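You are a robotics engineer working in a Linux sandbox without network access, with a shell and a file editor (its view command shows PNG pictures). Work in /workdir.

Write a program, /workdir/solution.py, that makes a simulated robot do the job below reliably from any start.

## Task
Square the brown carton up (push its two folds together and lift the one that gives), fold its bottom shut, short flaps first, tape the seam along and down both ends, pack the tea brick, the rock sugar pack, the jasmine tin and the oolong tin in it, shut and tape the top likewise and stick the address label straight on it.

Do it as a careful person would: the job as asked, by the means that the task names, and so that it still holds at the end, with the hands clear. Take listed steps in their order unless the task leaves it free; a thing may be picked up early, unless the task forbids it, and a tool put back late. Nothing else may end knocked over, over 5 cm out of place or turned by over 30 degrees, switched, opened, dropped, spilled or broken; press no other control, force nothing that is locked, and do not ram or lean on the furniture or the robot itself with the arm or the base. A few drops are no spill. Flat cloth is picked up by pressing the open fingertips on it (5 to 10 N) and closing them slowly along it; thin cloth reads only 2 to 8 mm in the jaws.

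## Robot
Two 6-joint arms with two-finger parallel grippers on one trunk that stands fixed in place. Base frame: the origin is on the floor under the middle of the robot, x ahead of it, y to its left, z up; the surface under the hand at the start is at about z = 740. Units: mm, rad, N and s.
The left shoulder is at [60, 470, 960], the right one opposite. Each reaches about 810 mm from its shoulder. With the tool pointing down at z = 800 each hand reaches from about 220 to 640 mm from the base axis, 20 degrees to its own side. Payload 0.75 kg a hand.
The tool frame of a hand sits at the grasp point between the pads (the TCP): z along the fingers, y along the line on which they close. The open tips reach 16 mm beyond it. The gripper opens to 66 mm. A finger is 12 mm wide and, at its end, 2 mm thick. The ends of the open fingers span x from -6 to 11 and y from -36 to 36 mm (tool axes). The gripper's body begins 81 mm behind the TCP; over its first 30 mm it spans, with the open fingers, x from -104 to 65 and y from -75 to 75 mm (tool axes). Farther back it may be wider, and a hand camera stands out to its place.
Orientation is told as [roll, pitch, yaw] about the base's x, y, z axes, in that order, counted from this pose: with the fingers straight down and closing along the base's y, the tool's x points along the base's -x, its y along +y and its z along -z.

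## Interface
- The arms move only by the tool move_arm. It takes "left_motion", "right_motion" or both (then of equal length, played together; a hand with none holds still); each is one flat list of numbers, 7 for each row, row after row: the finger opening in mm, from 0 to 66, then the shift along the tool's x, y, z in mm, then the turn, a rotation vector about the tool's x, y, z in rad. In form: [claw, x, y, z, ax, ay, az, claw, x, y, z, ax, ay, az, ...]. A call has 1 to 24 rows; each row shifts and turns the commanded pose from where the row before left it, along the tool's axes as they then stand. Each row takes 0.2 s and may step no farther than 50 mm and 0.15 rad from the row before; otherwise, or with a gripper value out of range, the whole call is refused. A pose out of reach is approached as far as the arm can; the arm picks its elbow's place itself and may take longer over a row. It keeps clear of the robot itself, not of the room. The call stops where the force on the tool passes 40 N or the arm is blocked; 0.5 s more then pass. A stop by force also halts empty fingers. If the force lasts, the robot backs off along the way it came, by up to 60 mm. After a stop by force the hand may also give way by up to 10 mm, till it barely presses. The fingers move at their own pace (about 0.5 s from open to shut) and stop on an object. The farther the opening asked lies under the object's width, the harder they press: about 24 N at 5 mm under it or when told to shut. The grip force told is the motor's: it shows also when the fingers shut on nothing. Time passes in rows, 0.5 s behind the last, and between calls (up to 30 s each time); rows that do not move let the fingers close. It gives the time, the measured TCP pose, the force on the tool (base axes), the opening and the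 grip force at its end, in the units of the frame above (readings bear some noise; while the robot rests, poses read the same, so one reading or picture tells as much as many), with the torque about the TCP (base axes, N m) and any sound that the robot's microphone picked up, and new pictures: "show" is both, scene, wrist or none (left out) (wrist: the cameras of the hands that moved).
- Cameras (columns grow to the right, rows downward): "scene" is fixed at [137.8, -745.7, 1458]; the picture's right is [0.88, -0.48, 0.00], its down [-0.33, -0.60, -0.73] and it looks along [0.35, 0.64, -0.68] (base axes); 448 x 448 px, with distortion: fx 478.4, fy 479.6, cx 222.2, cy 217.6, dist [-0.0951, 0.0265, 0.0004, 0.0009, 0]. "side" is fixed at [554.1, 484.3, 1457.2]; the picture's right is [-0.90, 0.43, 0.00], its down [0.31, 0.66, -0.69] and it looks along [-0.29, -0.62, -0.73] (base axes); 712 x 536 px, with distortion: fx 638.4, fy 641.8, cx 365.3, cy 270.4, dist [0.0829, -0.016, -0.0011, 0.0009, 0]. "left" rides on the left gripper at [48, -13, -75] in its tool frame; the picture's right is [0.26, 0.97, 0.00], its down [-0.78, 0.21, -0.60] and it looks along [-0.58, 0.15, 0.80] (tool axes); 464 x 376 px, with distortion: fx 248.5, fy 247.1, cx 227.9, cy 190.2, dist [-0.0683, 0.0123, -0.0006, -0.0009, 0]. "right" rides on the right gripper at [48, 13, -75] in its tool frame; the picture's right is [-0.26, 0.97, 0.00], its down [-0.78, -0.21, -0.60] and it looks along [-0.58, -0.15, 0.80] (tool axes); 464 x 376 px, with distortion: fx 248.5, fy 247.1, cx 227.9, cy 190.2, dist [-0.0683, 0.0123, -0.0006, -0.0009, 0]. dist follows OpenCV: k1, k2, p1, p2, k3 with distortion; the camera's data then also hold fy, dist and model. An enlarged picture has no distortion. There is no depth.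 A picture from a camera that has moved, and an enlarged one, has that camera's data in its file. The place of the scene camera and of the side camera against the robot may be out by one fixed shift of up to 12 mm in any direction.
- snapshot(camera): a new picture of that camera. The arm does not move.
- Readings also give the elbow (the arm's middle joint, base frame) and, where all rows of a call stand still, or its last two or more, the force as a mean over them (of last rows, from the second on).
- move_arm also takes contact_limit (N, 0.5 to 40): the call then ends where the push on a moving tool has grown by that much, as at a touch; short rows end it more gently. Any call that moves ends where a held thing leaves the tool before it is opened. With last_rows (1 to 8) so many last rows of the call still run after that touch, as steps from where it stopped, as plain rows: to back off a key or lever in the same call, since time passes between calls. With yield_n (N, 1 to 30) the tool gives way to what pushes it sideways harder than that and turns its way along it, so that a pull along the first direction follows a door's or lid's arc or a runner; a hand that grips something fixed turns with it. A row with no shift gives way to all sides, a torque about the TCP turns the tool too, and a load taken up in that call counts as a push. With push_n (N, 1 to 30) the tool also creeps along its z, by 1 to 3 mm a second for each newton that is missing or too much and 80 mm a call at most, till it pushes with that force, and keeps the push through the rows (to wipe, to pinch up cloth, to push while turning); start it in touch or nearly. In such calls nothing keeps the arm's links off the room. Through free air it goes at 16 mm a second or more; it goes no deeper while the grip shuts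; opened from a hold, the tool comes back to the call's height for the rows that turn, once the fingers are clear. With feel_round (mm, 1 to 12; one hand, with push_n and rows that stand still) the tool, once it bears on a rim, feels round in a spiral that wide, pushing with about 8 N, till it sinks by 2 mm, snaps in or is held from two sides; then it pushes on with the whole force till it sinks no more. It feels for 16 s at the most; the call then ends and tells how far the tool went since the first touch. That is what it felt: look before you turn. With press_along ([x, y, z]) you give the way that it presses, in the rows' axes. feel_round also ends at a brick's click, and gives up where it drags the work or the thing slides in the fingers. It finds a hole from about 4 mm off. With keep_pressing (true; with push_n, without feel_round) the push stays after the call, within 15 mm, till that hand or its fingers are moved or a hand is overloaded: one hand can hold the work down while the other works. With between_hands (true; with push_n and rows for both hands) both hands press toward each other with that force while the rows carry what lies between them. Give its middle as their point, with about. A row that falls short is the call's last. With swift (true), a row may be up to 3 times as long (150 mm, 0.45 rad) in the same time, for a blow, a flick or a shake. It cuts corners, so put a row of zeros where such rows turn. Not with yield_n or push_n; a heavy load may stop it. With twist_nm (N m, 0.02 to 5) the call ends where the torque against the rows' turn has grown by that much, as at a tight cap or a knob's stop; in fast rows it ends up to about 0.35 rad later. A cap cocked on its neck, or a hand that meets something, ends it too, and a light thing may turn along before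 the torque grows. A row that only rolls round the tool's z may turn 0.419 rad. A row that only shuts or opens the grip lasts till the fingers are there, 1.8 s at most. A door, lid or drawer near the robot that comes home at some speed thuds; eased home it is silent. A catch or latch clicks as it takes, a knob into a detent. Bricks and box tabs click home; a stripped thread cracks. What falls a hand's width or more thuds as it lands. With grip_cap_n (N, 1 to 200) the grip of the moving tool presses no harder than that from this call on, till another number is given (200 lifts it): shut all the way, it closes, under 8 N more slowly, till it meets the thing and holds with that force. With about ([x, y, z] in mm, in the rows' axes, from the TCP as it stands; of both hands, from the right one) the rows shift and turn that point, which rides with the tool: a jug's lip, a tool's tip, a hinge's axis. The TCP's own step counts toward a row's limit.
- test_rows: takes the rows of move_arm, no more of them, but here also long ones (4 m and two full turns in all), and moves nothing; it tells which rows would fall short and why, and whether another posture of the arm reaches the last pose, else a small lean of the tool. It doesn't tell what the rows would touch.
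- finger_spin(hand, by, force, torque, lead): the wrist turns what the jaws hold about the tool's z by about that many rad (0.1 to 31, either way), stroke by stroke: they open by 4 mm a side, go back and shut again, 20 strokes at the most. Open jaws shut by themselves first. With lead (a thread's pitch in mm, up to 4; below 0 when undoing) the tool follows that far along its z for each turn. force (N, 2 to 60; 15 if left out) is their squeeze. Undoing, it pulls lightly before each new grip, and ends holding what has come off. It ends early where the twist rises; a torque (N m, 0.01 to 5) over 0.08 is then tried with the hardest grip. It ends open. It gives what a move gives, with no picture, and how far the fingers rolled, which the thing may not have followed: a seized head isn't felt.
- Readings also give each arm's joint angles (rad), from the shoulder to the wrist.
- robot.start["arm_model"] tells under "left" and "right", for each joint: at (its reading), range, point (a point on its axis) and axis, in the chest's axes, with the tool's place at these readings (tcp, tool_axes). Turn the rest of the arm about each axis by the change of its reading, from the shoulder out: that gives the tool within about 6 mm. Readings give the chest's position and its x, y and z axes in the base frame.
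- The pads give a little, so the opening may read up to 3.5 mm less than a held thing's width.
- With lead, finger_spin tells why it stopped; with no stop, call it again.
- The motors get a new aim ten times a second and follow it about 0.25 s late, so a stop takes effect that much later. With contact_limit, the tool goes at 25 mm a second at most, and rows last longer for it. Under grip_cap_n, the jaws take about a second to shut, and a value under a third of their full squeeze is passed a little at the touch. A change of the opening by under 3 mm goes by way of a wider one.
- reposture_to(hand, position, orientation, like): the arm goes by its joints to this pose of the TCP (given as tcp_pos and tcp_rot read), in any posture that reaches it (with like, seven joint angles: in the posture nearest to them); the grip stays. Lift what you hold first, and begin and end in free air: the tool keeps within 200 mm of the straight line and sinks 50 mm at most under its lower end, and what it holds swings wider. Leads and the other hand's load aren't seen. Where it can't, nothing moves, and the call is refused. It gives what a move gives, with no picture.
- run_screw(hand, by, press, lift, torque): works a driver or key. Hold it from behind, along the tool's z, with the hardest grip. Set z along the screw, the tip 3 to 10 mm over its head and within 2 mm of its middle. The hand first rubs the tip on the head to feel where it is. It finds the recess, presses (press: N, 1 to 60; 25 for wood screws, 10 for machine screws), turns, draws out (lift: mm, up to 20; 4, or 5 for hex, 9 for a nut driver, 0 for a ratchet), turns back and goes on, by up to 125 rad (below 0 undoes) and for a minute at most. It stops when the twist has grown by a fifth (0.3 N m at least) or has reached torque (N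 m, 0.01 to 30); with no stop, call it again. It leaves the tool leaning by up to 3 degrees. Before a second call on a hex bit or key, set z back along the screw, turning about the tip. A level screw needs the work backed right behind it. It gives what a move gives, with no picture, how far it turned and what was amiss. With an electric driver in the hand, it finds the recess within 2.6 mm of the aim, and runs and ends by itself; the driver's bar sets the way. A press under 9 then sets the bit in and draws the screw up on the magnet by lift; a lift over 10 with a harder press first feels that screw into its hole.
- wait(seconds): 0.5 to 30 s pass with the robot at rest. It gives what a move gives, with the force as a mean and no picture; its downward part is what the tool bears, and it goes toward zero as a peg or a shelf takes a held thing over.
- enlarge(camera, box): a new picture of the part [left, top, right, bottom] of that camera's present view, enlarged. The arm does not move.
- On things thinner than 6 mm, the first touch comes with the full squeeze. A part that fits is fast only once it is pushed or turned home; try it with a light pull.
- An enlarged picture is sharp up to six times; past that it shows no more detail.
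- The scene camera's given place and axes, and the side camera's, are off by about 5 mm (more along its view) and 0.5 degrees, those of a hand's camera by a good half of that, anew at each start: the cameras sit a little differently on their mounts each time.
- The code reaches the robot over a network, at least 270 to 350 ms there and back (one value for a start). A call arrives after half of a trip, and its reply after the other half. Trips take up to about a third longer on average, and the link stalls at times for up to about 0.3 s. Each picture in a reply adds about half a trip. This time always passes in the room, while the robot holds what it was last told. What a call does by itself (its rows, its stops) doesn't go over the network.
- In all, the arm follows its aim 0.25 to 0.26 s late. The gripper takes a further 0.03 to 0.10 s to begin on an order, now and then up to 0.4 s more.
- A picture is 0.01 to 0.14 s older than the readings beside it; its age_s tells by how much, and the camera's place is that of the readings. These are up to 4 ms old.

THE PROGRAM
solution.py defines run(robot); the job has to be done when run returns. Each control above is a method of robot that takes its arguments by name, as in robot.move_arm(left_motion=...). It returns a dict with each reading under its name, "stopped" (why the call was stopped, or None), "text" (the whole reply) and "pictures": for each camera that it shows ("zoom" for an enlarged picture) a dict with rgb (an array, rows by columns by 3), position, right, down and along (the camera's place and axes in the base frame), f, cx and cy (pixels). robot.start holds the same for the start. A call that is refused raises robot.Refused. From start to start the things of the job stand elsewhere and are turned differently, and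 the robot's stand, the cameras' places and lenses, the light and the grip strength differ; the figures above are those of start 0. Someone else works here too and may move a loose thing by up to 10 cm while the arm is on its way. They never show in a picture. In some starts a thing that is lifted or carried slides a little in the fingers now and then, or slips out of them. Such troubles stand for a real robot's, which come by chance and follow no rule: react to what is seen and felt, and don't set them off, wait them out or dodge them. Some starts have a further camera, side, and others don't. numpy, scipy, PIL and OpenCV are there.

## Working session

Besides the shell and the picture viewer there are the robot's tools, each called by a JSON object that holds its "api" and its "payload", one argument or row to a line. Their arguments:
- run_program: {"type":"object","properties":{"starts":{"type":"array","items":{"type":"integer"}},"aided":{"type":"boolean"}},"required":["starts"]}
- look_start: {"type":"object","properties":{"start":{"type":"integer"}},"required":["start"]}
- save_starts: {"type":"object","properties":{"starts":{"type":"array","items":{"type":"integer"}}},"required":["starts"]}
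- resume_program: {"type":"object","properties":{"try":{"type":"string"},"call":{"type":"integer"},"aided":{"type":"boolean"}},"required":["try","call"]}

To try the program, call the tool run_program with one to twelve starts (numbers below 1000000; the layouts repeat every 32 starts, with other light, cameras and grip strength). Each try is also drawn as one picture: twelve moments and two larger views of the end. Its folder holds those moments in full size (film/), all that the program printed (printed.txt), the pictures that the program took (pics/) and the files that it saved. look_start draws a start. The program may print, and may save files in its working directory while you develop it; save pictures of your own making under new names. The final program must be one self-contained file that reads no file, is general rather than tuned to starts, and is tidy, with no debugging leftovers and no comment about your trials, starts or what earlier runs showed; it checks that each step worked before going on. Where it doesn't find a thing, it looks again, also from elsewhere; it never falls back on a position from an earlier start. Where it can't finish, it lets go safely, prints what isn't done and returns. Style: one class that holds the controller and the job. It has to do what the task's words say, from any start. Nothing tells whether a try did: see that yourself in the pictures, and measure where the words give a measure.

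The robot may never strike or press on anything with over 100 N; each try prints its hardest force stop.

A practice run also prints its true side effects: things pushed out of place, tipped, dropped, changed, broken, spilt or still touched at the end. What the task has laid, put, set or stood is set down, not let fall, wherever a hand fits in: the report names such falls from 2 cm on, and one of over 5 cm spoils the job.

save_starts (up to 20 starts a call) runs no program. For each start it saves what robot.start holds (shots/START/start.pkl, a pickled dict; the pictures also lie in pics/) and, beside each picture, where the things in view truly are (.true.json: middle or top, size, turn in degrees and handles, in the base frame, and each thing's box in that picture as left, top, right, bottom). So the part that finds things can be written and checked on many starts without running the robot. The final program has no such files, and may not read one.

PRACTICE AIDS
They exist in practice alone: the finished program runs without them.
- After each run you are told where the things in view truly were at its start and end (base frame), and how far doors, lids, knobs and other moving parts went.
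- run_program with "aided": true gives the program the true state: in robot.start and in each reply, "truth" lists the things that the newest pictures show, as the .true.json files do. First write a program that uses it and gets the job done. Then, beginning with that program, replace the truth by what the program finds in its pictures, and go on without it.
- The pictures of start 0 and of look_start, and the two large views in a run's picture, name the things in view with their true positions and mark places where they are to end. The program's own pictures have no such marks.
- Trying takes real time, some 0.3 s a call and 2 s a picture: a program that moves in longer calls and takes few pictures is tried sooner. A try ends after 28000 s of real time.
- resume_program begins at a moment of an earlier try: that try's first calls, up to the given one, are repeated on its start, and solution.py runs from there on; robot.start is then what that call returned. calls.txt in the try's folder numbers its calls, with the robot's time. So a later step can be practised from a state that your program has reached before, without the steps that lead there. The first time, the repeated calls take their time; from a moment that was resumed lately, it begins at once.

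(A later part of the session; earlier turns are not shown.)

View /workdir/tmp/o.png

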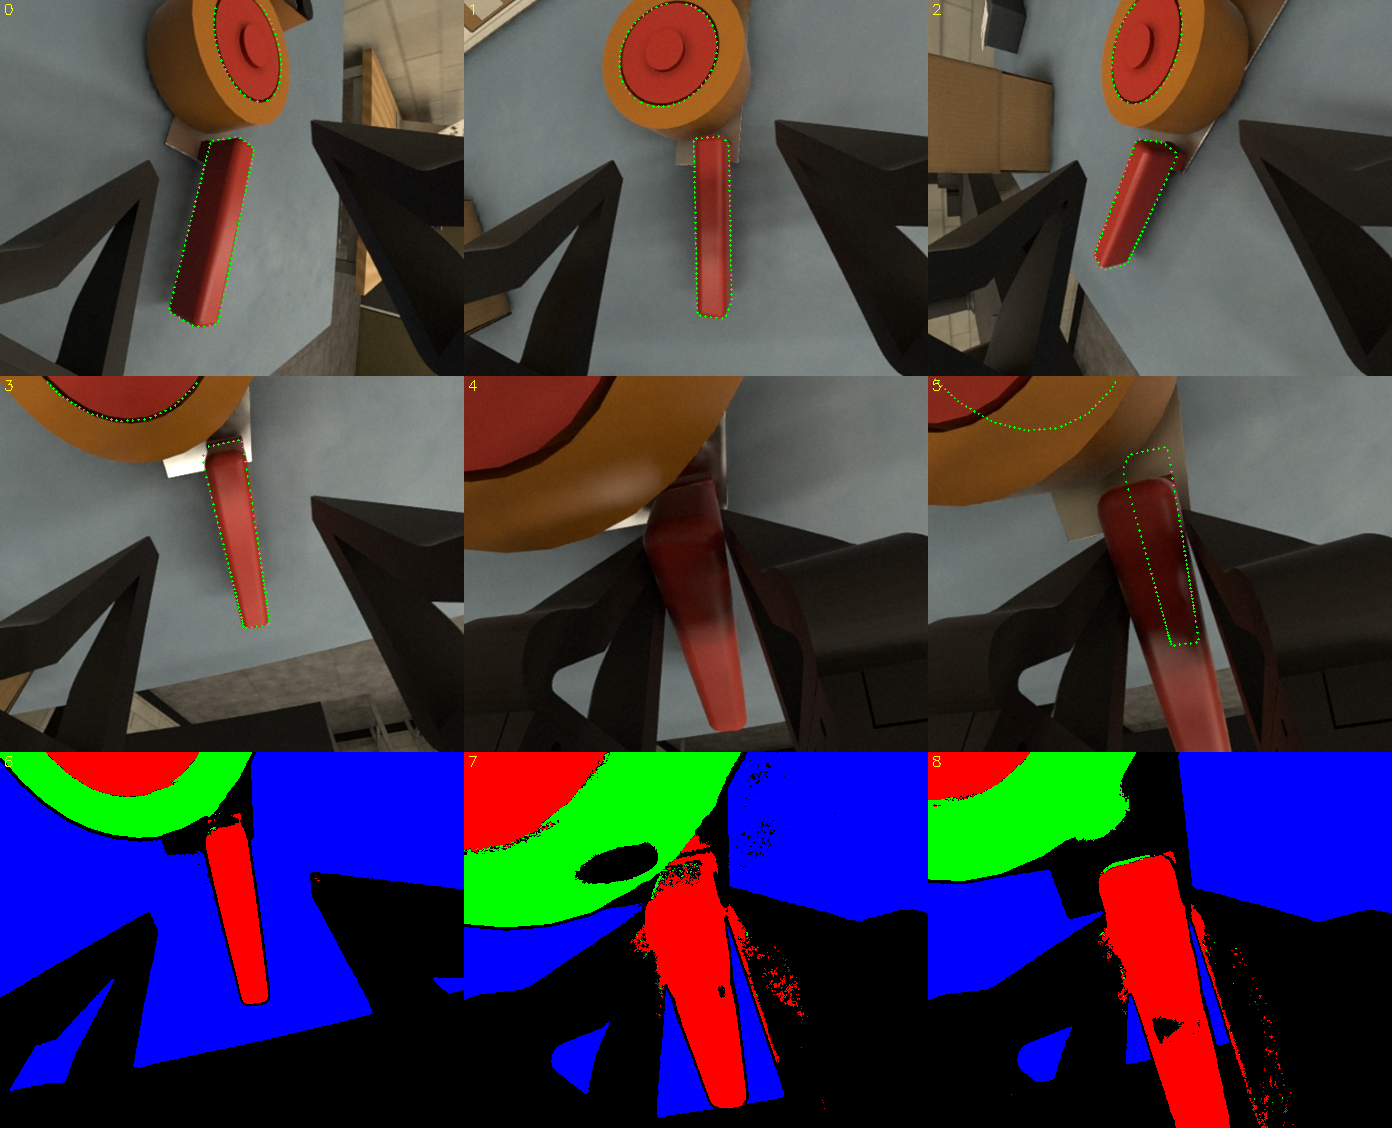

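```bash
cd /workdir; ls; ls src tmp runs | head -200; wc -l src/*
```

```text
build.sh
dev
pics
runs
shots
solution.py
src
start0
tmp
runs:
003_start7
004_start7
005_start7
006_start7
007_start7
008_start7
009_start7
010_start7
011_start7
012_start7
013_start7
014_start7
015_start7
016_start7
017_start7
018_start7
019_start7
020_start7
021_start7
022_start7
023_start7
024_start7
025_start7
026_start7
027_start7
028_start7
029_start7
030_start7
031_start7
032_start7
033_start7
034_start7
035_start7
036_start7
037_start7
038_start7
039_start7
040_start7
041_start7
042_start7
043_start7
044_start7
045_start7
046_start7
047_start7
048_start7
049_start7
050_start7
051_start7
052_start7
053_start7
054_start7
055_start7
056_start14
056_start16
056_start6
057_start6
058_start14
058_start16
059_start22
059_start26
059_start7
060_start20
060_start22
061_start20
062_start20
063_start20
064_start20
065_start20
066_start20
067_start20
068_start14
068_start20
068_start7
069_start20
069_start7
070_start20
071_start20
072_start20
073_start20
074_start20
075_start20
076_start20
077_start20
078_start20
079_start20
080_start20

src:
a_base.py
b_vision.py
c_control.py
d_square.py
e_shut.py
z_dev.py

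tmp:
057_start6.pkl
058_start14.pkl
058_start16.pkl
a.py
board.py
cal1.py
cal2.py
cal3.py
cal4.py
clr.py
col.py
col2.py
core.py
d1.py
d2.py
dry.py
err1.py
fing0.pkl
fing1.pkl
fing2.pkl
fr.py
fr2.py
fric.py
g1.py
lay.pkl
lay.py
lay0.png
lay1.png
lay2.pkl
mklay.py
o.png
off.py
ov.py
pack.py
run.py
s.png
sh.sh
stiff.py
stiff2.py
stiff3.py
t1.py
t2.py
t3.py
t4.py
z.png
  233 src/a_base.py
  326 src/b_vision.py
  452 src/c_control.py
  177 src/d_square.py
   79 src/e_shut.py
   72 src/z_dev.py
 1339 total
```

```bash
cd /workdir; cat src/a_base.py src/b_vision.py
```

```text
"""Makes up a carton, packs it, tapes it and labels it with two arms.

The cameras and the arms are first calibrated against each other on the flat carton. Every later step fits a model of
the thing that it handles to new pictures, acts, and checks the outcome. Lengths are in mm, joint angles in rad and
all other angles in degrees.
"""
from itertools import product
from types import SimpleNamespace

import cv2
import numpy as np
from scipy.optimize import least_squares
from scipy.sparse.csgraph import dijkstra
from scipy.spatial.distance import cdist
from scipy.spatial.transform import Rotation

X, Y, Z = np.eye(3)
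TABLE = 740.0
HANDS = ('left', 'right')
OTHER = {'left': 'right', 'right': 'left'}


class Trouble(Exception):
    """A step did not go as it should."""


# ---------------------------------------------------------------------------------------------------------- geometry

def unit(v):
    return np.asarray(v, float) / np.linalg.norm(v)


def sin(degrees):
    return np.sin(np.radians(degrees))


def cos(degrees):
    return np.cos(np.radians(degrees))


def heading(degrees):
    return np.array([cos(degrees), sin(degrees), 0.0])


def bearing(v):
    return np.degrees(np.arctan2(v[1], v[0]))


def wrap(angle, period=360.0):
    return (angle + period / 2) % period - period / 2


def rotation(vector):
    return Rotation.from_rotvec(vector).as_matrix()


def rotation_vector(matrix):
    return Rotation.from_matrix(matrix).as_rotvec()


def turn(axis, degrees):
    return rotation(unit(axis) * np.radians(degrees))


def spin(axis, radians):
    """Rotation matrices about the coordinate axis with that index, for an array of angles."""
    i, j = (axis + 1) % 3, (axis + 2) % 3
    m = np.zeros(np.shape(radians) + (3, 3))
    m[..., axis, axis] = 1
    m[..., i, i] = m[..., j, j] = np.cos(radians)
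    m[..., j, i] = np.sin(radians)
    m[..., i, j] = -m[..., j, i]
    return m


def frame(z, x):
    """Axes with that z, and an x as near to the given one as can be."""
    z = unit(z)
    x = unit(x - z * np.dot(x, z))
    return np.column_stack([x, np.cross(z, x), z])


def lean(azimuth, tilt, roll=0.0):
    """Tool axes: the fingers point down, tilted toward the azimuth; without a roll they close level."""
    ahead = heading(azimuth)
    return frame(ahead * sin(tilt) - Z * cos(tilt), -ahead * cos(tilt) - Z * sin(tilt)) @ turn(Z, roll)


def by_tip(point, axes, tip=None):
    """The tool pose that puts a point of the hand (the shut fingertips if none is named) at that place."""
    return point - axes @ (TIP if tip is None else tip), axes


def shifted(pose, by):
    return pose[0] + by, pose[1]


def backed(pose, distance):
    return shifted(pose, -pose[1][:, 2] * distance)


def grid(low, high, counts=(2, 2, 2)):
    lines = [np.linspace(a, b, n) for a, b, n in zip(low, high, counts)]
    return np.stack(np.meshgrid(*lines, indexing='ij'), -1).reshape(-1, len(lines))


def drum(x, y, radius, low, high):
    return np.array([heading(a) * radius + [x, y, z] for a in range(0, 360, 18) for z in (low, high)])


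def placed(points, place):
    """Points of a thing that stands on the table at (x, y, yaw)."""
    return points @ spin(2, np.radians(place[2])).T + [place[0], place[1], TABLE]


def swept(points, places):
    """Those points for each of many places."""
    axes = np.swapaxes(spin(2, np.radians(places[:, 2])), 1, 2)
    return points @ axes + np.c_[places[:, :2], np.full(len(places), TABLE)][:, None]


def block(place, low, high):
    """An obstacle: the box between two corners, given in the axes of a thing at that place."""
    low, high = np.array(low, float), np.array(high, float)
    return placed((low + high) / 2, place), turn(Z, place[2]), (high - low) / 2


def distance_to(box, points):
    centre, axes, half = box
    out = np.abs((points - centre) @ axes) - half
    return np.linalg.norm(np.maximum(out, 0), axis=-1) + np.minimum(out.max(-1), 0)


# ---------------------------------------------------------------------------------------------------------- the arms

SHOULDER = {'left': np.array([60.0, 470.0, 960.0]), 'right': np.array([60.0, -470.0, 960.0])}
MIRROR = {'left': np.array([-1.0, 1, 1, -1, 1, -1]), 'right': np.ones(6)}
UPPER_ARM, FOREARM, HAND_LENGTH, ELBOW_OFFSET = 305.85, 300.0, 199.74, 0.196
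JOINT_LOW = np.array([-3.054, -1.815, 0.035, -3.054, -1.833, -3.054])
JOINT_HIGH = np.array([3.054, 1.222, 3.107, 3.054, 2.199, 3.054])
ROBOT_BODY = [block((0, 0, 0), (-200, -650, -300), (168, 650, 93))] + [
    block((60, y, 0), (-75, -75, 90), (75, 75, 240)) for y in (-470, 470)]
JOINT_LEVER = np.array([480.0, 450, 380, 170, 220, 110])        # about how far a joint swings the hand, in mm per rad
STIFFNESS = np.array([78.0, 240, 170, 80, 150, 14])             # of the joints, in N m per rad
FRICTION = np.radians([[0.28, 0.07, 0.33, 0.19, 0.18, 0.4], [0, 1.1, 0.66, 3.2, 0.3, 0]])   # as lag: plain, and by load
SAG = np.radians([0, 2.03, 1.36, 5.8, 2.2, 0])                  # by load
WIDE, START_SAG = 66.0, 9.5
TIP_EDGE = np.array([8.0, 0, 16])                               # of the fingertips, on the camera's side
FLAT_PLACE, WORK_PLACE = np.array([390.0, -250, -84]), np.array([400.0, -170, 110])
DOWN, TIP = np.diag([-1.0, 1, -1]), np.array([2.5, 0, 16])
EMPTY = SimpleNamespace(name=None, points=np.zeros((0, 3)), tip=TIP, middle=TIP, weight=0.0)    # a hand's load
PARKED = {'left': np.array([0.72, -0.11, 1.63, 0.33, 1.12, -1.22]),
          'right': np.array([-0.17, -0.59, 2.1, 0.54, 1.53, -1.25])}
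HAND_CAMERA = {hand: (np.array([48.0, 13 * side, -75]), np.array([-0.29, -0.08 * side, 0.95]))
               for hand, side in (('left', -1), ('right', 1))}  # its place, and a ray that passes ahead of the fingers
ARM_SPREAD = np.r_[np.radians([1, 0.6, 0.5, 3, 3, 3]), [10] * 3, [3] * 3, np.radians([0.4] * 3)]
FIXED_SPREAD = np.r_[np.zeros(9), [9] * 3, np.radians([0.6] * 3)]


def forward(hand, joints):
    """TCP, tool axes, elbow and wrist, for one set of joint angles or an array of them."""
    q = np.moveaxis(joints * MIRROR[hand], -1, 0)
    waist = spin(2, q[0])
    elbow = SHOULDER[hand] + (waist @ spin(1, q[1] + ELBOW_OFFSET))[..., 2] * UPPER_ARM
    forearm = waist @ spin(1, q[1] + q[2])
    wrist = elbow + forearm[..., 2] * FOREARM
    axes = forearm @ spin(2, q[3]) @ spin(1, q[4]) @ spin(2, q[5])
    return wrist + axes[..., 2] * HAND_LENGTH, axes, elbow, wrist


def inverse(hand, position, axes, flipped=False):
    """Joint angles for tool poses, with the elbow up, and how much reach is left."""
    to_wrist = position - axes[..., 2] * HAND_LENGTH - SHOULDER[hand]
    span = np.linalg.norm(to_wrist, axis=-1)
    d = np.minimum(span, UPPER_ARM + FOREARM - 0.05)
    slope = np.arccos(to_wrist[..., 2] / span)
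    waist = np.arctan2(to_wrist[..., 1], to_wrist[..., 0])
    shoulder = slope - np.arccos((UPPER_ARM ** 2 + d * d - FOREARM ** 2) / (2 * UPPER_ARM * d)) - ELBOW_OFFSET
    pitch = slope + np.arccos((FOREARM ** 2 + d * d - UPPER_ARM ** 2) / (2 * FOREARM * d))
    m = np.swapaxes(spin(2, waist) @ spin(1, pitch), -1, -2) @ axes
    s = -1 if flipped else 1
    wrist = (np.arctan2(s * m[..., 1, 2], s * m[..., 0, 2]), s * np.arccos(np.clip(m[..., 2, 2], -1, 1)),
             np.arctan2(s * m[..., 2, 1], -s * m[..., 2, 0]))
    return np.stack([waist, shoulder, pitch - shoulder, *wrist], -1) * MIRROR[hand], UPPER_ARM + FOREARM - span


def hand_points(gap):
    """Points on the fingers, the slide, the two cameras and the motor, in tool axes."""
    fingers = [grid((-3 - 24 * t, gap / 2, 16 - 62 * t), (8 + 11 * t, gap / 2 + 2 + 24 * t, 16 - 62 * t), (2, 2, 1))
               * [1, side, 1] for t in (0, 0.3, 0.65, 1) for side in (-1, 1)]
    return np.vstack(fingers + [grid((-20, -75, -98), (20, 75, -72), (2, 5, 2)),
                                grid((-108, -21, -133), (-65, 21, -93)),
                                grid((62, -24, -92), (62, 24, -72), (1, 2, 2)),
                                grid((-40, -25, -165), (20, 25, -125))])


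def arm_spheres(hand, joints, points):
    """Centres and radii that stand for an arm with those points on its tool."""
    tcp, axes, elbow, wrist = forward(hand, joints)
    links = [wrist + axes[..., 2] * 35] + [wrist + (elbow - wrist) * t for t in (0, 0.2, 0.4, 0.6, 0.8, 1)]
    centres = np.concatenate([tcp[..., None, :] + points @ np.swapaxes(axes, -1, -2), np.stack(links, -2)], -2)
    return centres, np.r_[np.zeros(len(points)), np.full(len(links), 36.0)]


def to_limits(joints):
    return np.minimum(joints - JOINT_LOW, JOINT_HIGH - joints).min(-1)


def joint_room(joints):
    """How far the joints are from their limits and the wrist from standing straight."""
    return np.minimum(to_limits(joints) - 0.04, np.abs(joints[..., 4]) - 0.22)


def gravity_load(hand, joints):
    """A measure of the torque that each joint bears from the arm's own weight."""
    tcp, _, elbow, wrist = forward(hand, joints + np.vstack([np.zeros(6), np.eye(6) * 1e-4]))
    height = (0.5 * tcp + 0.7 * wrist + 0.3 * elbow)[:, 2]
    return (height[1:] - height[0]) * 10


def rows_needed(hand, begin, end):
    positions, axes = forward(hand, np.linspace(begin, end, 13))[:2]
    shifts = np.linalg.norm(np.diff(positions, axis=0), axis=1)
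    turns = np.linalg.norm(rotation_vector(np.swapaxes(axes[:-1], 1, 2) @ axes[1:]), axis=1)
    return int(12 * max(shifts.max() / 46, turns.max() / 0.14)) + 1


def spread_out(candidates, count):
    """That many postures that differ as much as can be, in an order with short ways between them."""
    chosen = [np.median(candidates, 0)]
    for _ in range(count):
        chosen.append(candidates[cdist(candidates * JOINT_LEVER, chosen * JOINT_LEVER).min(1).argmax()])
    return sorted(chosen[1:], key=lambda joints: joints[5])


# -------------------------------------------------------------------------------------------- shapes of the things
# A shape is a list of convex parts, each given by its corners.

HALF_LONG, HALF_WIDE, FLAP, BOARD = 111.5, 81.5, 80.0, 3.0      # the carton: to the middle of its walls; its card
HINGE_SHORT, HINGE_LONG = 47.0, 50.5                            # from the middle of the walls to the flaps' hinges
GOODS = {'tea brick': (85, 52, 26), 'rock sugar pack': (75, 50, 36),
         'jasmine tin': (54, 54, 40), 'oolong tin': (54, 54, 40)}
LABEL_HEIGHT, BOARD_LEAN = 75.0, 28.0


def flat_shape():
    """The flat carton; x runs from the fold that stays to the one that gives."""
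    parts = []
    for x, z, half, hinge, slope in ((-80, 1.5, 110, HINGE_LONG, 0), (110, 4.75, 80, HINGE_SHORT, -2),
                                     (-110, 8, 80, HINGE_SHORT, -2), (80, 11, 110, HINGE_LONG, 0)):
        panels = [grid((-half, -hinge, -1.5), (half, hinge, 1.5))]
        panels += [grid((3.7 - half, side * hinge, -1.5), (half - 3.7, side * (hinge + FLAP), 1.5)) for side in (-1, 1)]
        parts += [panel @ turn(Y, slope).T + [x, 0, z] for panel in panels]
    return parts


def tube_shape(upper, lower, shear=0.0):
    """The squared carton about the middle of its walls, with x along its length and z up its walls.

    The flaps' angles run from 0 (open) to 90 (shut), in the order +x, -x, +y, -y.
    """
    parts = []
    for k, (out, reach, half, hinge) in enumerate(((X, HALF_LONG, 80, HINGE_SHORT), (-X, HALF_LONG, 80, HINGE_SHORT),
                                                   (Y, HALF_WIDE, 110, HINGE_LONG), (-Y, HALF_WIDE, 110, HINGE_LONG))):
        along = np.cross(Z, out)
        parts.append(grid((-1.5, -half, -hinge), (1.5, half, hinge)) @ [out, along, Z] + out * reach)
        for up, angle in ((Z, upper[k]), (-Z, lower[k])):
            axes = [out * cos(angle) + up * sin(angle), along, up * cos(angle) - out * sin(angle)]
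            parts.append(grid((-1.5, 3.7 - half, 0), (1.5, half - 3.7, FLAP)) @ axes + out * reach + up * hinge)
    return [part @ [X, X * sin(shear) + Y * cos(shear), Z] for part in parts]


def ring(half_x, half_y, z):
    return np.array([p for p in grid((-1, -1, 0), (1, 1, 0), (5, 5, 1)) if abs(p).max() == 1]) * (half_x, half_y, 0) + Z * z


def goods_model(name):
    length, width, height = GOODS[name]
    low, high = (-length / 2, -width / 2, 0), (length / 2, width / 2, height)
    tin = length == width
    points = (drum(0, 0, 19, height * 0.6, height)[::3] if tin else
              grid((9 - length / 2, 9 - width / 2, height), (length / 2 - 9, width / 2 - 9, height), (4, 3, 1)))
    return SimpleNamespace(parts=[drum(0, 0, width / 2, 0, height) if tin else grid(low, high)], boxes=[(low, high)],
                           colour=name, points=points, around=None, yaws=[0] if tin else range(0, 180, 20),
                           inside='coloured', outside=('table', 'dark'))


def board_face(up, across):
    return [[u * sin(BOARD_LEAN), a, u * cos(BOARD_LEAN)] for u in up for a in across]


# What the things look like. The gun's x runs from the middle of its handle to its nose, the label's from its free
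# end to the feeder, and the instruction board's from the middle of its foot to its back.
MODELS = {
    'tape gun': SimpleNamespace(
        parts=[drum(130, 26, 54, 5, 53), grid((-60, -10, 15), (70, 10, 43))],
        boxes=[((-60, -11, 0), (76, 11, 44)), ((76, -30, 0), (186, 81, 58)), ((186, -46, 0), (248, 25, 56))],
        colour='red', points=np.vstack([grid((-50, 0, 38), (60, 0, 38), (8, 1, 1)), drum(130, 26, 25, 53, 53)[::5]]),
        around=None, yaws=range(0, 360, 15), inside='coloured', outside=('table',)),
    'board': SimpleNamespace(
        parts=[np.array(board_face((0, 297), (-210, 210)))],
        boxes=[((k * 35 - 3, -215, 0), (170, 215, k * 66 + 66)) for k in range(4)],
        colour='white', points=np.array(board_face((14, 100, 190), (-195, -100, 0, 100, 195))),
        around=np.array(board_face([12], (-232, 232)) + [[-20, y, 0] for y in (-180, -60, 60, 180)]),
        yaws=range(-45, 50, 9), inside='white', outside=('table',)),
    'label': SimpleNamespace(
        parts=[grid((-50, -35, LABEL_HEIGHT), (50, 35, LABEL_HEIGHT + 0.2))],
        boxes=[((-28, -60, 0), (93, 60, 76)), ((-50, -35, 68), (0, 35, 76))],
        colour='white', points=ring(43, 28, LABEL_HEIGHT), around=ring(63, 48, LABEL_HEIGHT), yaws=range(-90, 90, 15),
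        inside='white', outside=('table', 'dark')),
    **{name: goods_model(name) for name in GOODS}}
REGIONS = {'tape gun': ((200, -760), (600, -300)), 'board': ((520, -600), (840, 100)), 'goods': ((200, -400), (720, 440))}


# ------------------------------------------------------------------------------------------------------------ pictures

PLAIN_TINT = (-0.2, 0.0, 90.0)


def chroma(rgb):
    """Warmth, greenness and brightness of each pixel."""
    r, g, b = np.moveaxis(np.log(cv2.GaussianBlur(rgb, (0, 0), 0.8).astype(np.float32) + 2), -1, 0)
    return r - b, g - (r + b) / 2, np.exp((r + g + b) / 3)


def project(view, points, pose=None):
    position, axes = pose or view.pose
    local = (points - position) @ axes
    depth = np.maximum(local[..., 2], 5)
    x, y = local[..., 0] / depth, local[..., 1] / depth
    k1, k2, p1, p2 = view.distortion[:4]
    r2 = np.minimum(x * x + y * y, 2.5)
    radial = 1 + k1 * r2 + k2 * r2 * r2
    bent = x * radial + 2 * p1 * x * y + p2 * (r2 + 2 * x * x), y * radial + p1 * (r2 + 2 * y * y) + 2 * p2 * x * y
    return np.stack(bent, -1) * view.focal + view.centre


def sample(image, pixels):
    """The image's values at those pixels; zero outside of it."""
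    flat = pixels.reshape(-1, 2).astype(np.float32)
    padded = np.pad(flat, ((0, -len(flat) % 1024), (0, 0))).reshape(-1, 1024, 2)
    values = cv2.remap(image.astype(np.float32, copy=False), padded, None, cv2.INTER_LINEAR)
    return values.reshape(-1, *image.shape[2:])[:len(flat)].reshape(pixels.shape[:-1] + image.shape[2:])


def make_view(picture):
    distortion = picture.get('dist')
    axes = np.column_stack([picture['right'], picture['down'], picture['along']])
    told = np.array(picture['position'], float), Rotation.from_matrix(axes).as_matrix()
    return SimpleNamespace(rgb=picture['rgb'], told=told, pose=told, size=np.array(picture['rgb'].shape[1::-1]),
                           distortion=np.zeros(4) if distortion is None else distortion,
                           focal=np.array([picture['f'], picture.get('fy') or picture['f']]),
                           centre=np.array([picture['cx'], picture['cy']]) - 0.5)


def table_tint(view):
    """The table's chroma in this picture: that of the coolest part of what lies where the table is."""
    pixels = project(view, grid((290, -700, TABLE), (600, 400, TABLE), (40, 90, 1)))
    values = sample(np.dstack(chroma(view.rgb)), pixels[((pixels > 0) & (pixels < view.size - 1)).all(1)])
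    if len(values) < 200:
        return None
    values = values[values[:, 2] >= np.percentile(values[:, 2], 40)]
    return np.median(values[values[:, 0] <= np.percentile(values[:, 0], 35)], 0)


def colour_masks(rgb, tint):
    """Which pixels may belong to what, judged by their colour against the table's."""
    warm, green, light = chroma(rgb)
    warm, green, light = warm - tint[0], green - tint[1], light / tint[2]
    table = (warm < 0.1) & (np.abs(green) < 0.09) & (light > 0.3)
    grey = (np.abs(warm - 0.25) < 0.17) & (np.abs(green) < 0.09)
    red = (warm > 0.7) & (green < -0.2)
    return {'table': table,
            'coloured': ~table & ~grey & (light > 0.15),
            'dark': grey & (light < 0.8),
            'white': grey & (light > 1.1),
            'card': (warm > 0.62) & (warm < 1.12) & (np.abs(green - 0.06) < 0.09) & (light > 0.25),
            'red': red,
            'not red': ~red,
            'orange': (warm > 1.15) & (green > -0.12),
            'tea brick': (warm > 0.44) & (warm < 0.7) & (np.abs(green - 0.04) < 0.07) & (light > 0.95),
            'rock sugar pack': (warm > 1.15) & (green > -0.12),
            'jasmine tin': (green > 0.2) & (warm < 0.65),
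            'oolong tin': (green < -0.15) & (warm < 0.85)}


def outline(view, parts):
    """Points on a shape's silhouette, as weights of its corners, with their pixels and outward normals."""
    corners = np.vstack(parts)
    local = (corners - view.pose[0]) @ view.pose[1]
    if local[:, 2].min() < 15:
        return np.zeros((0, len(corners))), np.zeros((0, 2)), np.zeros((0, 2))
    plain = (local[:, :2] / local[:, 2:] * view.focal).astype(np.float32)
    covered = np.zeros(view.size[::-1], np.uint8)
    weights, pixels, normals, first = [], [], [], 0
    for part in parts:
        hull = first + cv2.convexHull(plain[first:first + len(part)], returnPoints=False).ravel()
        ahead = np.roll(hull, -1)
        lengths = np.linalg.norm(plain[ahead] - plain[hull], axis=1)
        counts = np.clip(lengths / 5, 1, 40).astype(int)
        side = np.repeat(np.arange(len(hull)), counts)
        t = np.concatenate([(np.arange(n) + 0.5) / n for n in counts])[:, None]
        begin, end = np.eye(len(corners))[hull[side]], np.eye(len(corners))[ahead[side]]
        mix = begin * (1 - t) + end * t
        here = project(view, mix @ corners)
        tangent = project(view, (mix + 0.01 * (end - begin)) @ corners) - here
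        rim = np.clip(np.vstack([here, project(view, part)]), -3000, 3000)
        cv2.fillConvexPoly(covered, cv2.convexHull((rim * 8).astype(np.int32)), 1, shift=3)
        keep = lengths[side] > (3 if len(part) > 8 else 9)
        weights.append(mix[keep])
        pixels.append(here[keep])
        normals.append((tangent[:, ::-1] * [1, -1] / (np.linalg.norm(tangent, axis=1)[:, None] + 1e-9))[keep])
        first += len(part)
    weights, pixels, normals = np.vstack(weights), np.vstack(pixels), np.vstack(normals)
    if not len(pixels):
        return weights, pixels, normals
    free = ((pixels > 3) & (pixels < view.size - 4)).all(1)
    for step in (1.8, 5):
        free &= sample(covered, pixels + normals * step) < 0.3
    return weights[free], pixels[free], normals[free]


def find_edges(view, pixels, normals, reach, inside, outside):
    """Seeks along each normal for a step from the inside colour to an outside one: where found, and at what pixel."""
    if not len(pixels):
        return np.zeros(0, bool), pixels
    steps = np.arange(-2 * int(reach) - 11, 2 * int(reach) + 12) / 2
    line = pixels[:, None] + normals[:, None] * steps[:, None]
    colour = sample(view.rgb, line)
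    within, beyond = sample(view.masks[inside], line), sample(sum(view.masks[name] for name in outside), line)
    middle = np.arange(11, len(steps) - 11)

    def mean(values, low, high):
        return np.mean([values[:, middle + k] for k in range(low, high)], 0)

    contrast = mean(colour, -3, 0) - mean(colour, 1, 4)
    axis = np.array([1, 0, -1]) if inside == 'card' else None
    strength = np.linalg.norm(contrast, axis=2) if axis is None else contrast @ axis
    strength *= (mean(within, -9, -2) > 0.6) & (mean(beyond, 4, 11) > 0.55)
    best = (strength * (1 - 0.3 * (steps[middle] / (reach + 1)) ** 2)).argmax(1)
    rows = np.arange(len(pixels))
    near = middle[best][:, None] + np.arange(-4, 5)
    slope = colour[rows[:, None], near - 1] - colour[rows[:, None], near + 1]
    weight = np.maximum((slope * (contrast[rows, best][:, None] if axis is None else axis)).sum(2), 0) ** 2 + 1e-9
    return strength[rows, best] > 4, pixels + normals * ((weight * steps[near]).sum(1) / weight.sum(1))[:, None]


def match(view, parts, reach, inside='card', outside=('table',)):
    """The edges in a picture that answer a shape's silhouette, sought that many mm to either side."""
    weights, pixels, normals = outline(view, parts)
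    scale = view.focal[0] / np.linalg.norm(np.vstack(parts).mean(0) - view.pose[0])
    found, edges = find_edges(view, pixels, normals, np.clip(reach * scale, 2, 30), inside, outside)
    return SimpleNamespace(view=view, weights=weights[found], edges=edges[found], normals=normals[found], scale=scale,
                           sought=len(pixels))


def misses(edges, corners, pose=None):
    """By how many mm the silhouette misses each edge."""
    return ((project(edges.view, edges.weights @ corners, pose) - edges.edges) * edges.normals).sum(1) / edges.scale


def fit(views, shape, guess, spread, reaches=(14, 7, 3), **colours):
    """Fits the numbers of a shape to its silhouettes: the numbers, and the share of the outline that agrees."""
    guess, spread = np.array(guess, float), np.array(spread, float)
    change = np.zeros(len(guess))
    for reach in reaches:
        parts = shape(guess + change * spread)
        matches = [match(view, parts, reach, **colours) for view in views]

        def errors(c):
            corners = np.vstack(shape(guess + c * spread))
            return np.concatenate([misses(edges, corners) for edges in matches] + [c])

        result = least_squares(errors, change, loss='cauchy', f_scale=max(1.2, reach / 4), max_nfev=12)
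        change = result.x
    agreeing = (np.abs(result.fun[:-len(guess)]) < 2.5).sum()
    return guess + change * spread, agreeing / max(1, sum(edges.sought for edges in matches))


def search(views, colour, points, places, around=None):
    """Of the places (x, y, yaw), the one where a thing's points show its colour best, and how well (up to 1).

    A point that shows the table counts against a place, and so does the colour at the points around the thing.
    """
    points, around = swept(points, places), None if around is None else swept(around, places)
    scores, seen = np.zeros(len(places)), np.full(len(places), 0.5)
    for view in views:
        own = cv2.blur(view.masks[colour].astype(np.float32), (3, 3))
        middles = project(view, points.mean(1))
        here = ((middles > 0) & (middles < view.size)).all(1)
        if here.any():
            seen += here
            scores[here] += sample(own - view.masks['table'], project(view, points[here])).mean(1)
            if around is not None:
                scores[here] -= sample(own, project(view, around[here])).mean(1)
    best = (scores / np.sqrt(seen)).argmax()
    return places[best], scores[best] / seen[best]


def places_near(place, distance, angle, counts):
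    return grid((-distance, -distance, -angle), (distance, distance, angle), counts) + place[:3]


def nudged(pose, change):
    return pose[0] + pose[1] @ change[:3], pose[1] @ rotation(change[3:])


def sight(view, parts):
    """Corrects the pose of a picture's camera, which may be several degrees out, by a carton at a known place."""
    corners, start = np.vstack(parts), view.pose
    weights, pixels, normals = (a[::2] for a in outline(view, parts))
    if len(pixels) < 20:
        return
    contrast = cv2.blur(view.masks['card'].astype(np.float32) - view.masks['table'], (5, 5))
    shifts, middle, best = grid((-60, -60), (60, 60), (31, 31))[:, None], pixels.mean(0), -np.inf
    for angle in np.radians(np.arange(-9, 10, 3)):
        tried = (pixels - middle) @ spin(2, angle)[:2, :2] + middle + shifts
        score = (sample(contrast, tried - normals * 6) - sample(contrast, tried + normals * 6)).mean(1)
        if score.max() > best:
            best, found = score.max(), tried[score.argmax()]
    edges = SimpleNamespace(view=view, weights=weights, edges=found, normals=normals, scale=1.0)
    change = np.zeros(6)
    for reach, slack in ((18, 1), (9, 10), (5, 15), (3, 15)):
        spread = np.array([slack] * 3 + [0.1] * 3)
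        change = spread * least_squares(lambda c: np.r_[misses(edges, corners, nudged(start, c * spread)), c],
                                        change / spread, loss='soft_l1', max_nfev=10).x
        view.pose = nudged(start, change)
        edges = match(view, parts, reach)


def find_flat(views, near=None):
    """The flat carton's place. Its two ends are told apart by the slots between the flaps of its upper layer."""
    points = grid((-175, -115, 8), (175, 115, 8), (9, 7, 1))
    around = np.array([p for p in grid((-212, -152, 0), (212, 152, 0), (11, 9, 1)) if max(abs(p[:2]) - (200, 140)) > 0])
    places = grid((280, -480, -180), (560, -40, -6), (15, 23, 30)) if near is None else places_near(near, 110, 40, [12] * 3)
    place, score = search(views, 'card', points, places, around)
    place, agreeing = fit(views, lambda v: [placed(part, v) for part in flat_shape()], place, (20, 20, 6), (20, 9, 4))
    if score < 0.15 or agreeing < 0.1:
        raise Trouble('the flat carton is not in view')
    if near is not None:
        return place
    half = grid((-42, 60, 11), (-18, 120, 11), (17, 12, 1)).reshape(17, 12, 3)
    lines, darkness = np.stack([half, half * (1, -1, 1)], 1), []
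    for turned in (0, 180):
        light = [sample(view.rgb[..., 0], project(view, placed(lines, place + (0, 0, turned)))) for view in views]
        light = np.median(light, -1) + 5
        darkness.append((1 - light.min(1) / np.median(light, 1)).sum())
    return place + (0, 0, 180 * np.argmax(darkness))


def find(views, name, places):
    """Seeks a thing at those places and fits its outline there: its place, or None if it does not show."""
    model = MODELS[name]
    place = search(views, model.colour, model.points, places, model.around)[0]
    finer = places_near(place, 12, 12, (7, 7, 7 if len(model.yaws) > 1 else 1))
    place, score = search(views, model.colour, model.points, finer, model.around)
    place, agreeing = fit(views, lambda v: [placed(part, v) for part in model.parts], place, (8, 8, 8), (8, 4, 2.5),
                          inside=model.inside, outside=model.outside)
    return place if score > 0.2 and agreeing > 0.1 else None
```

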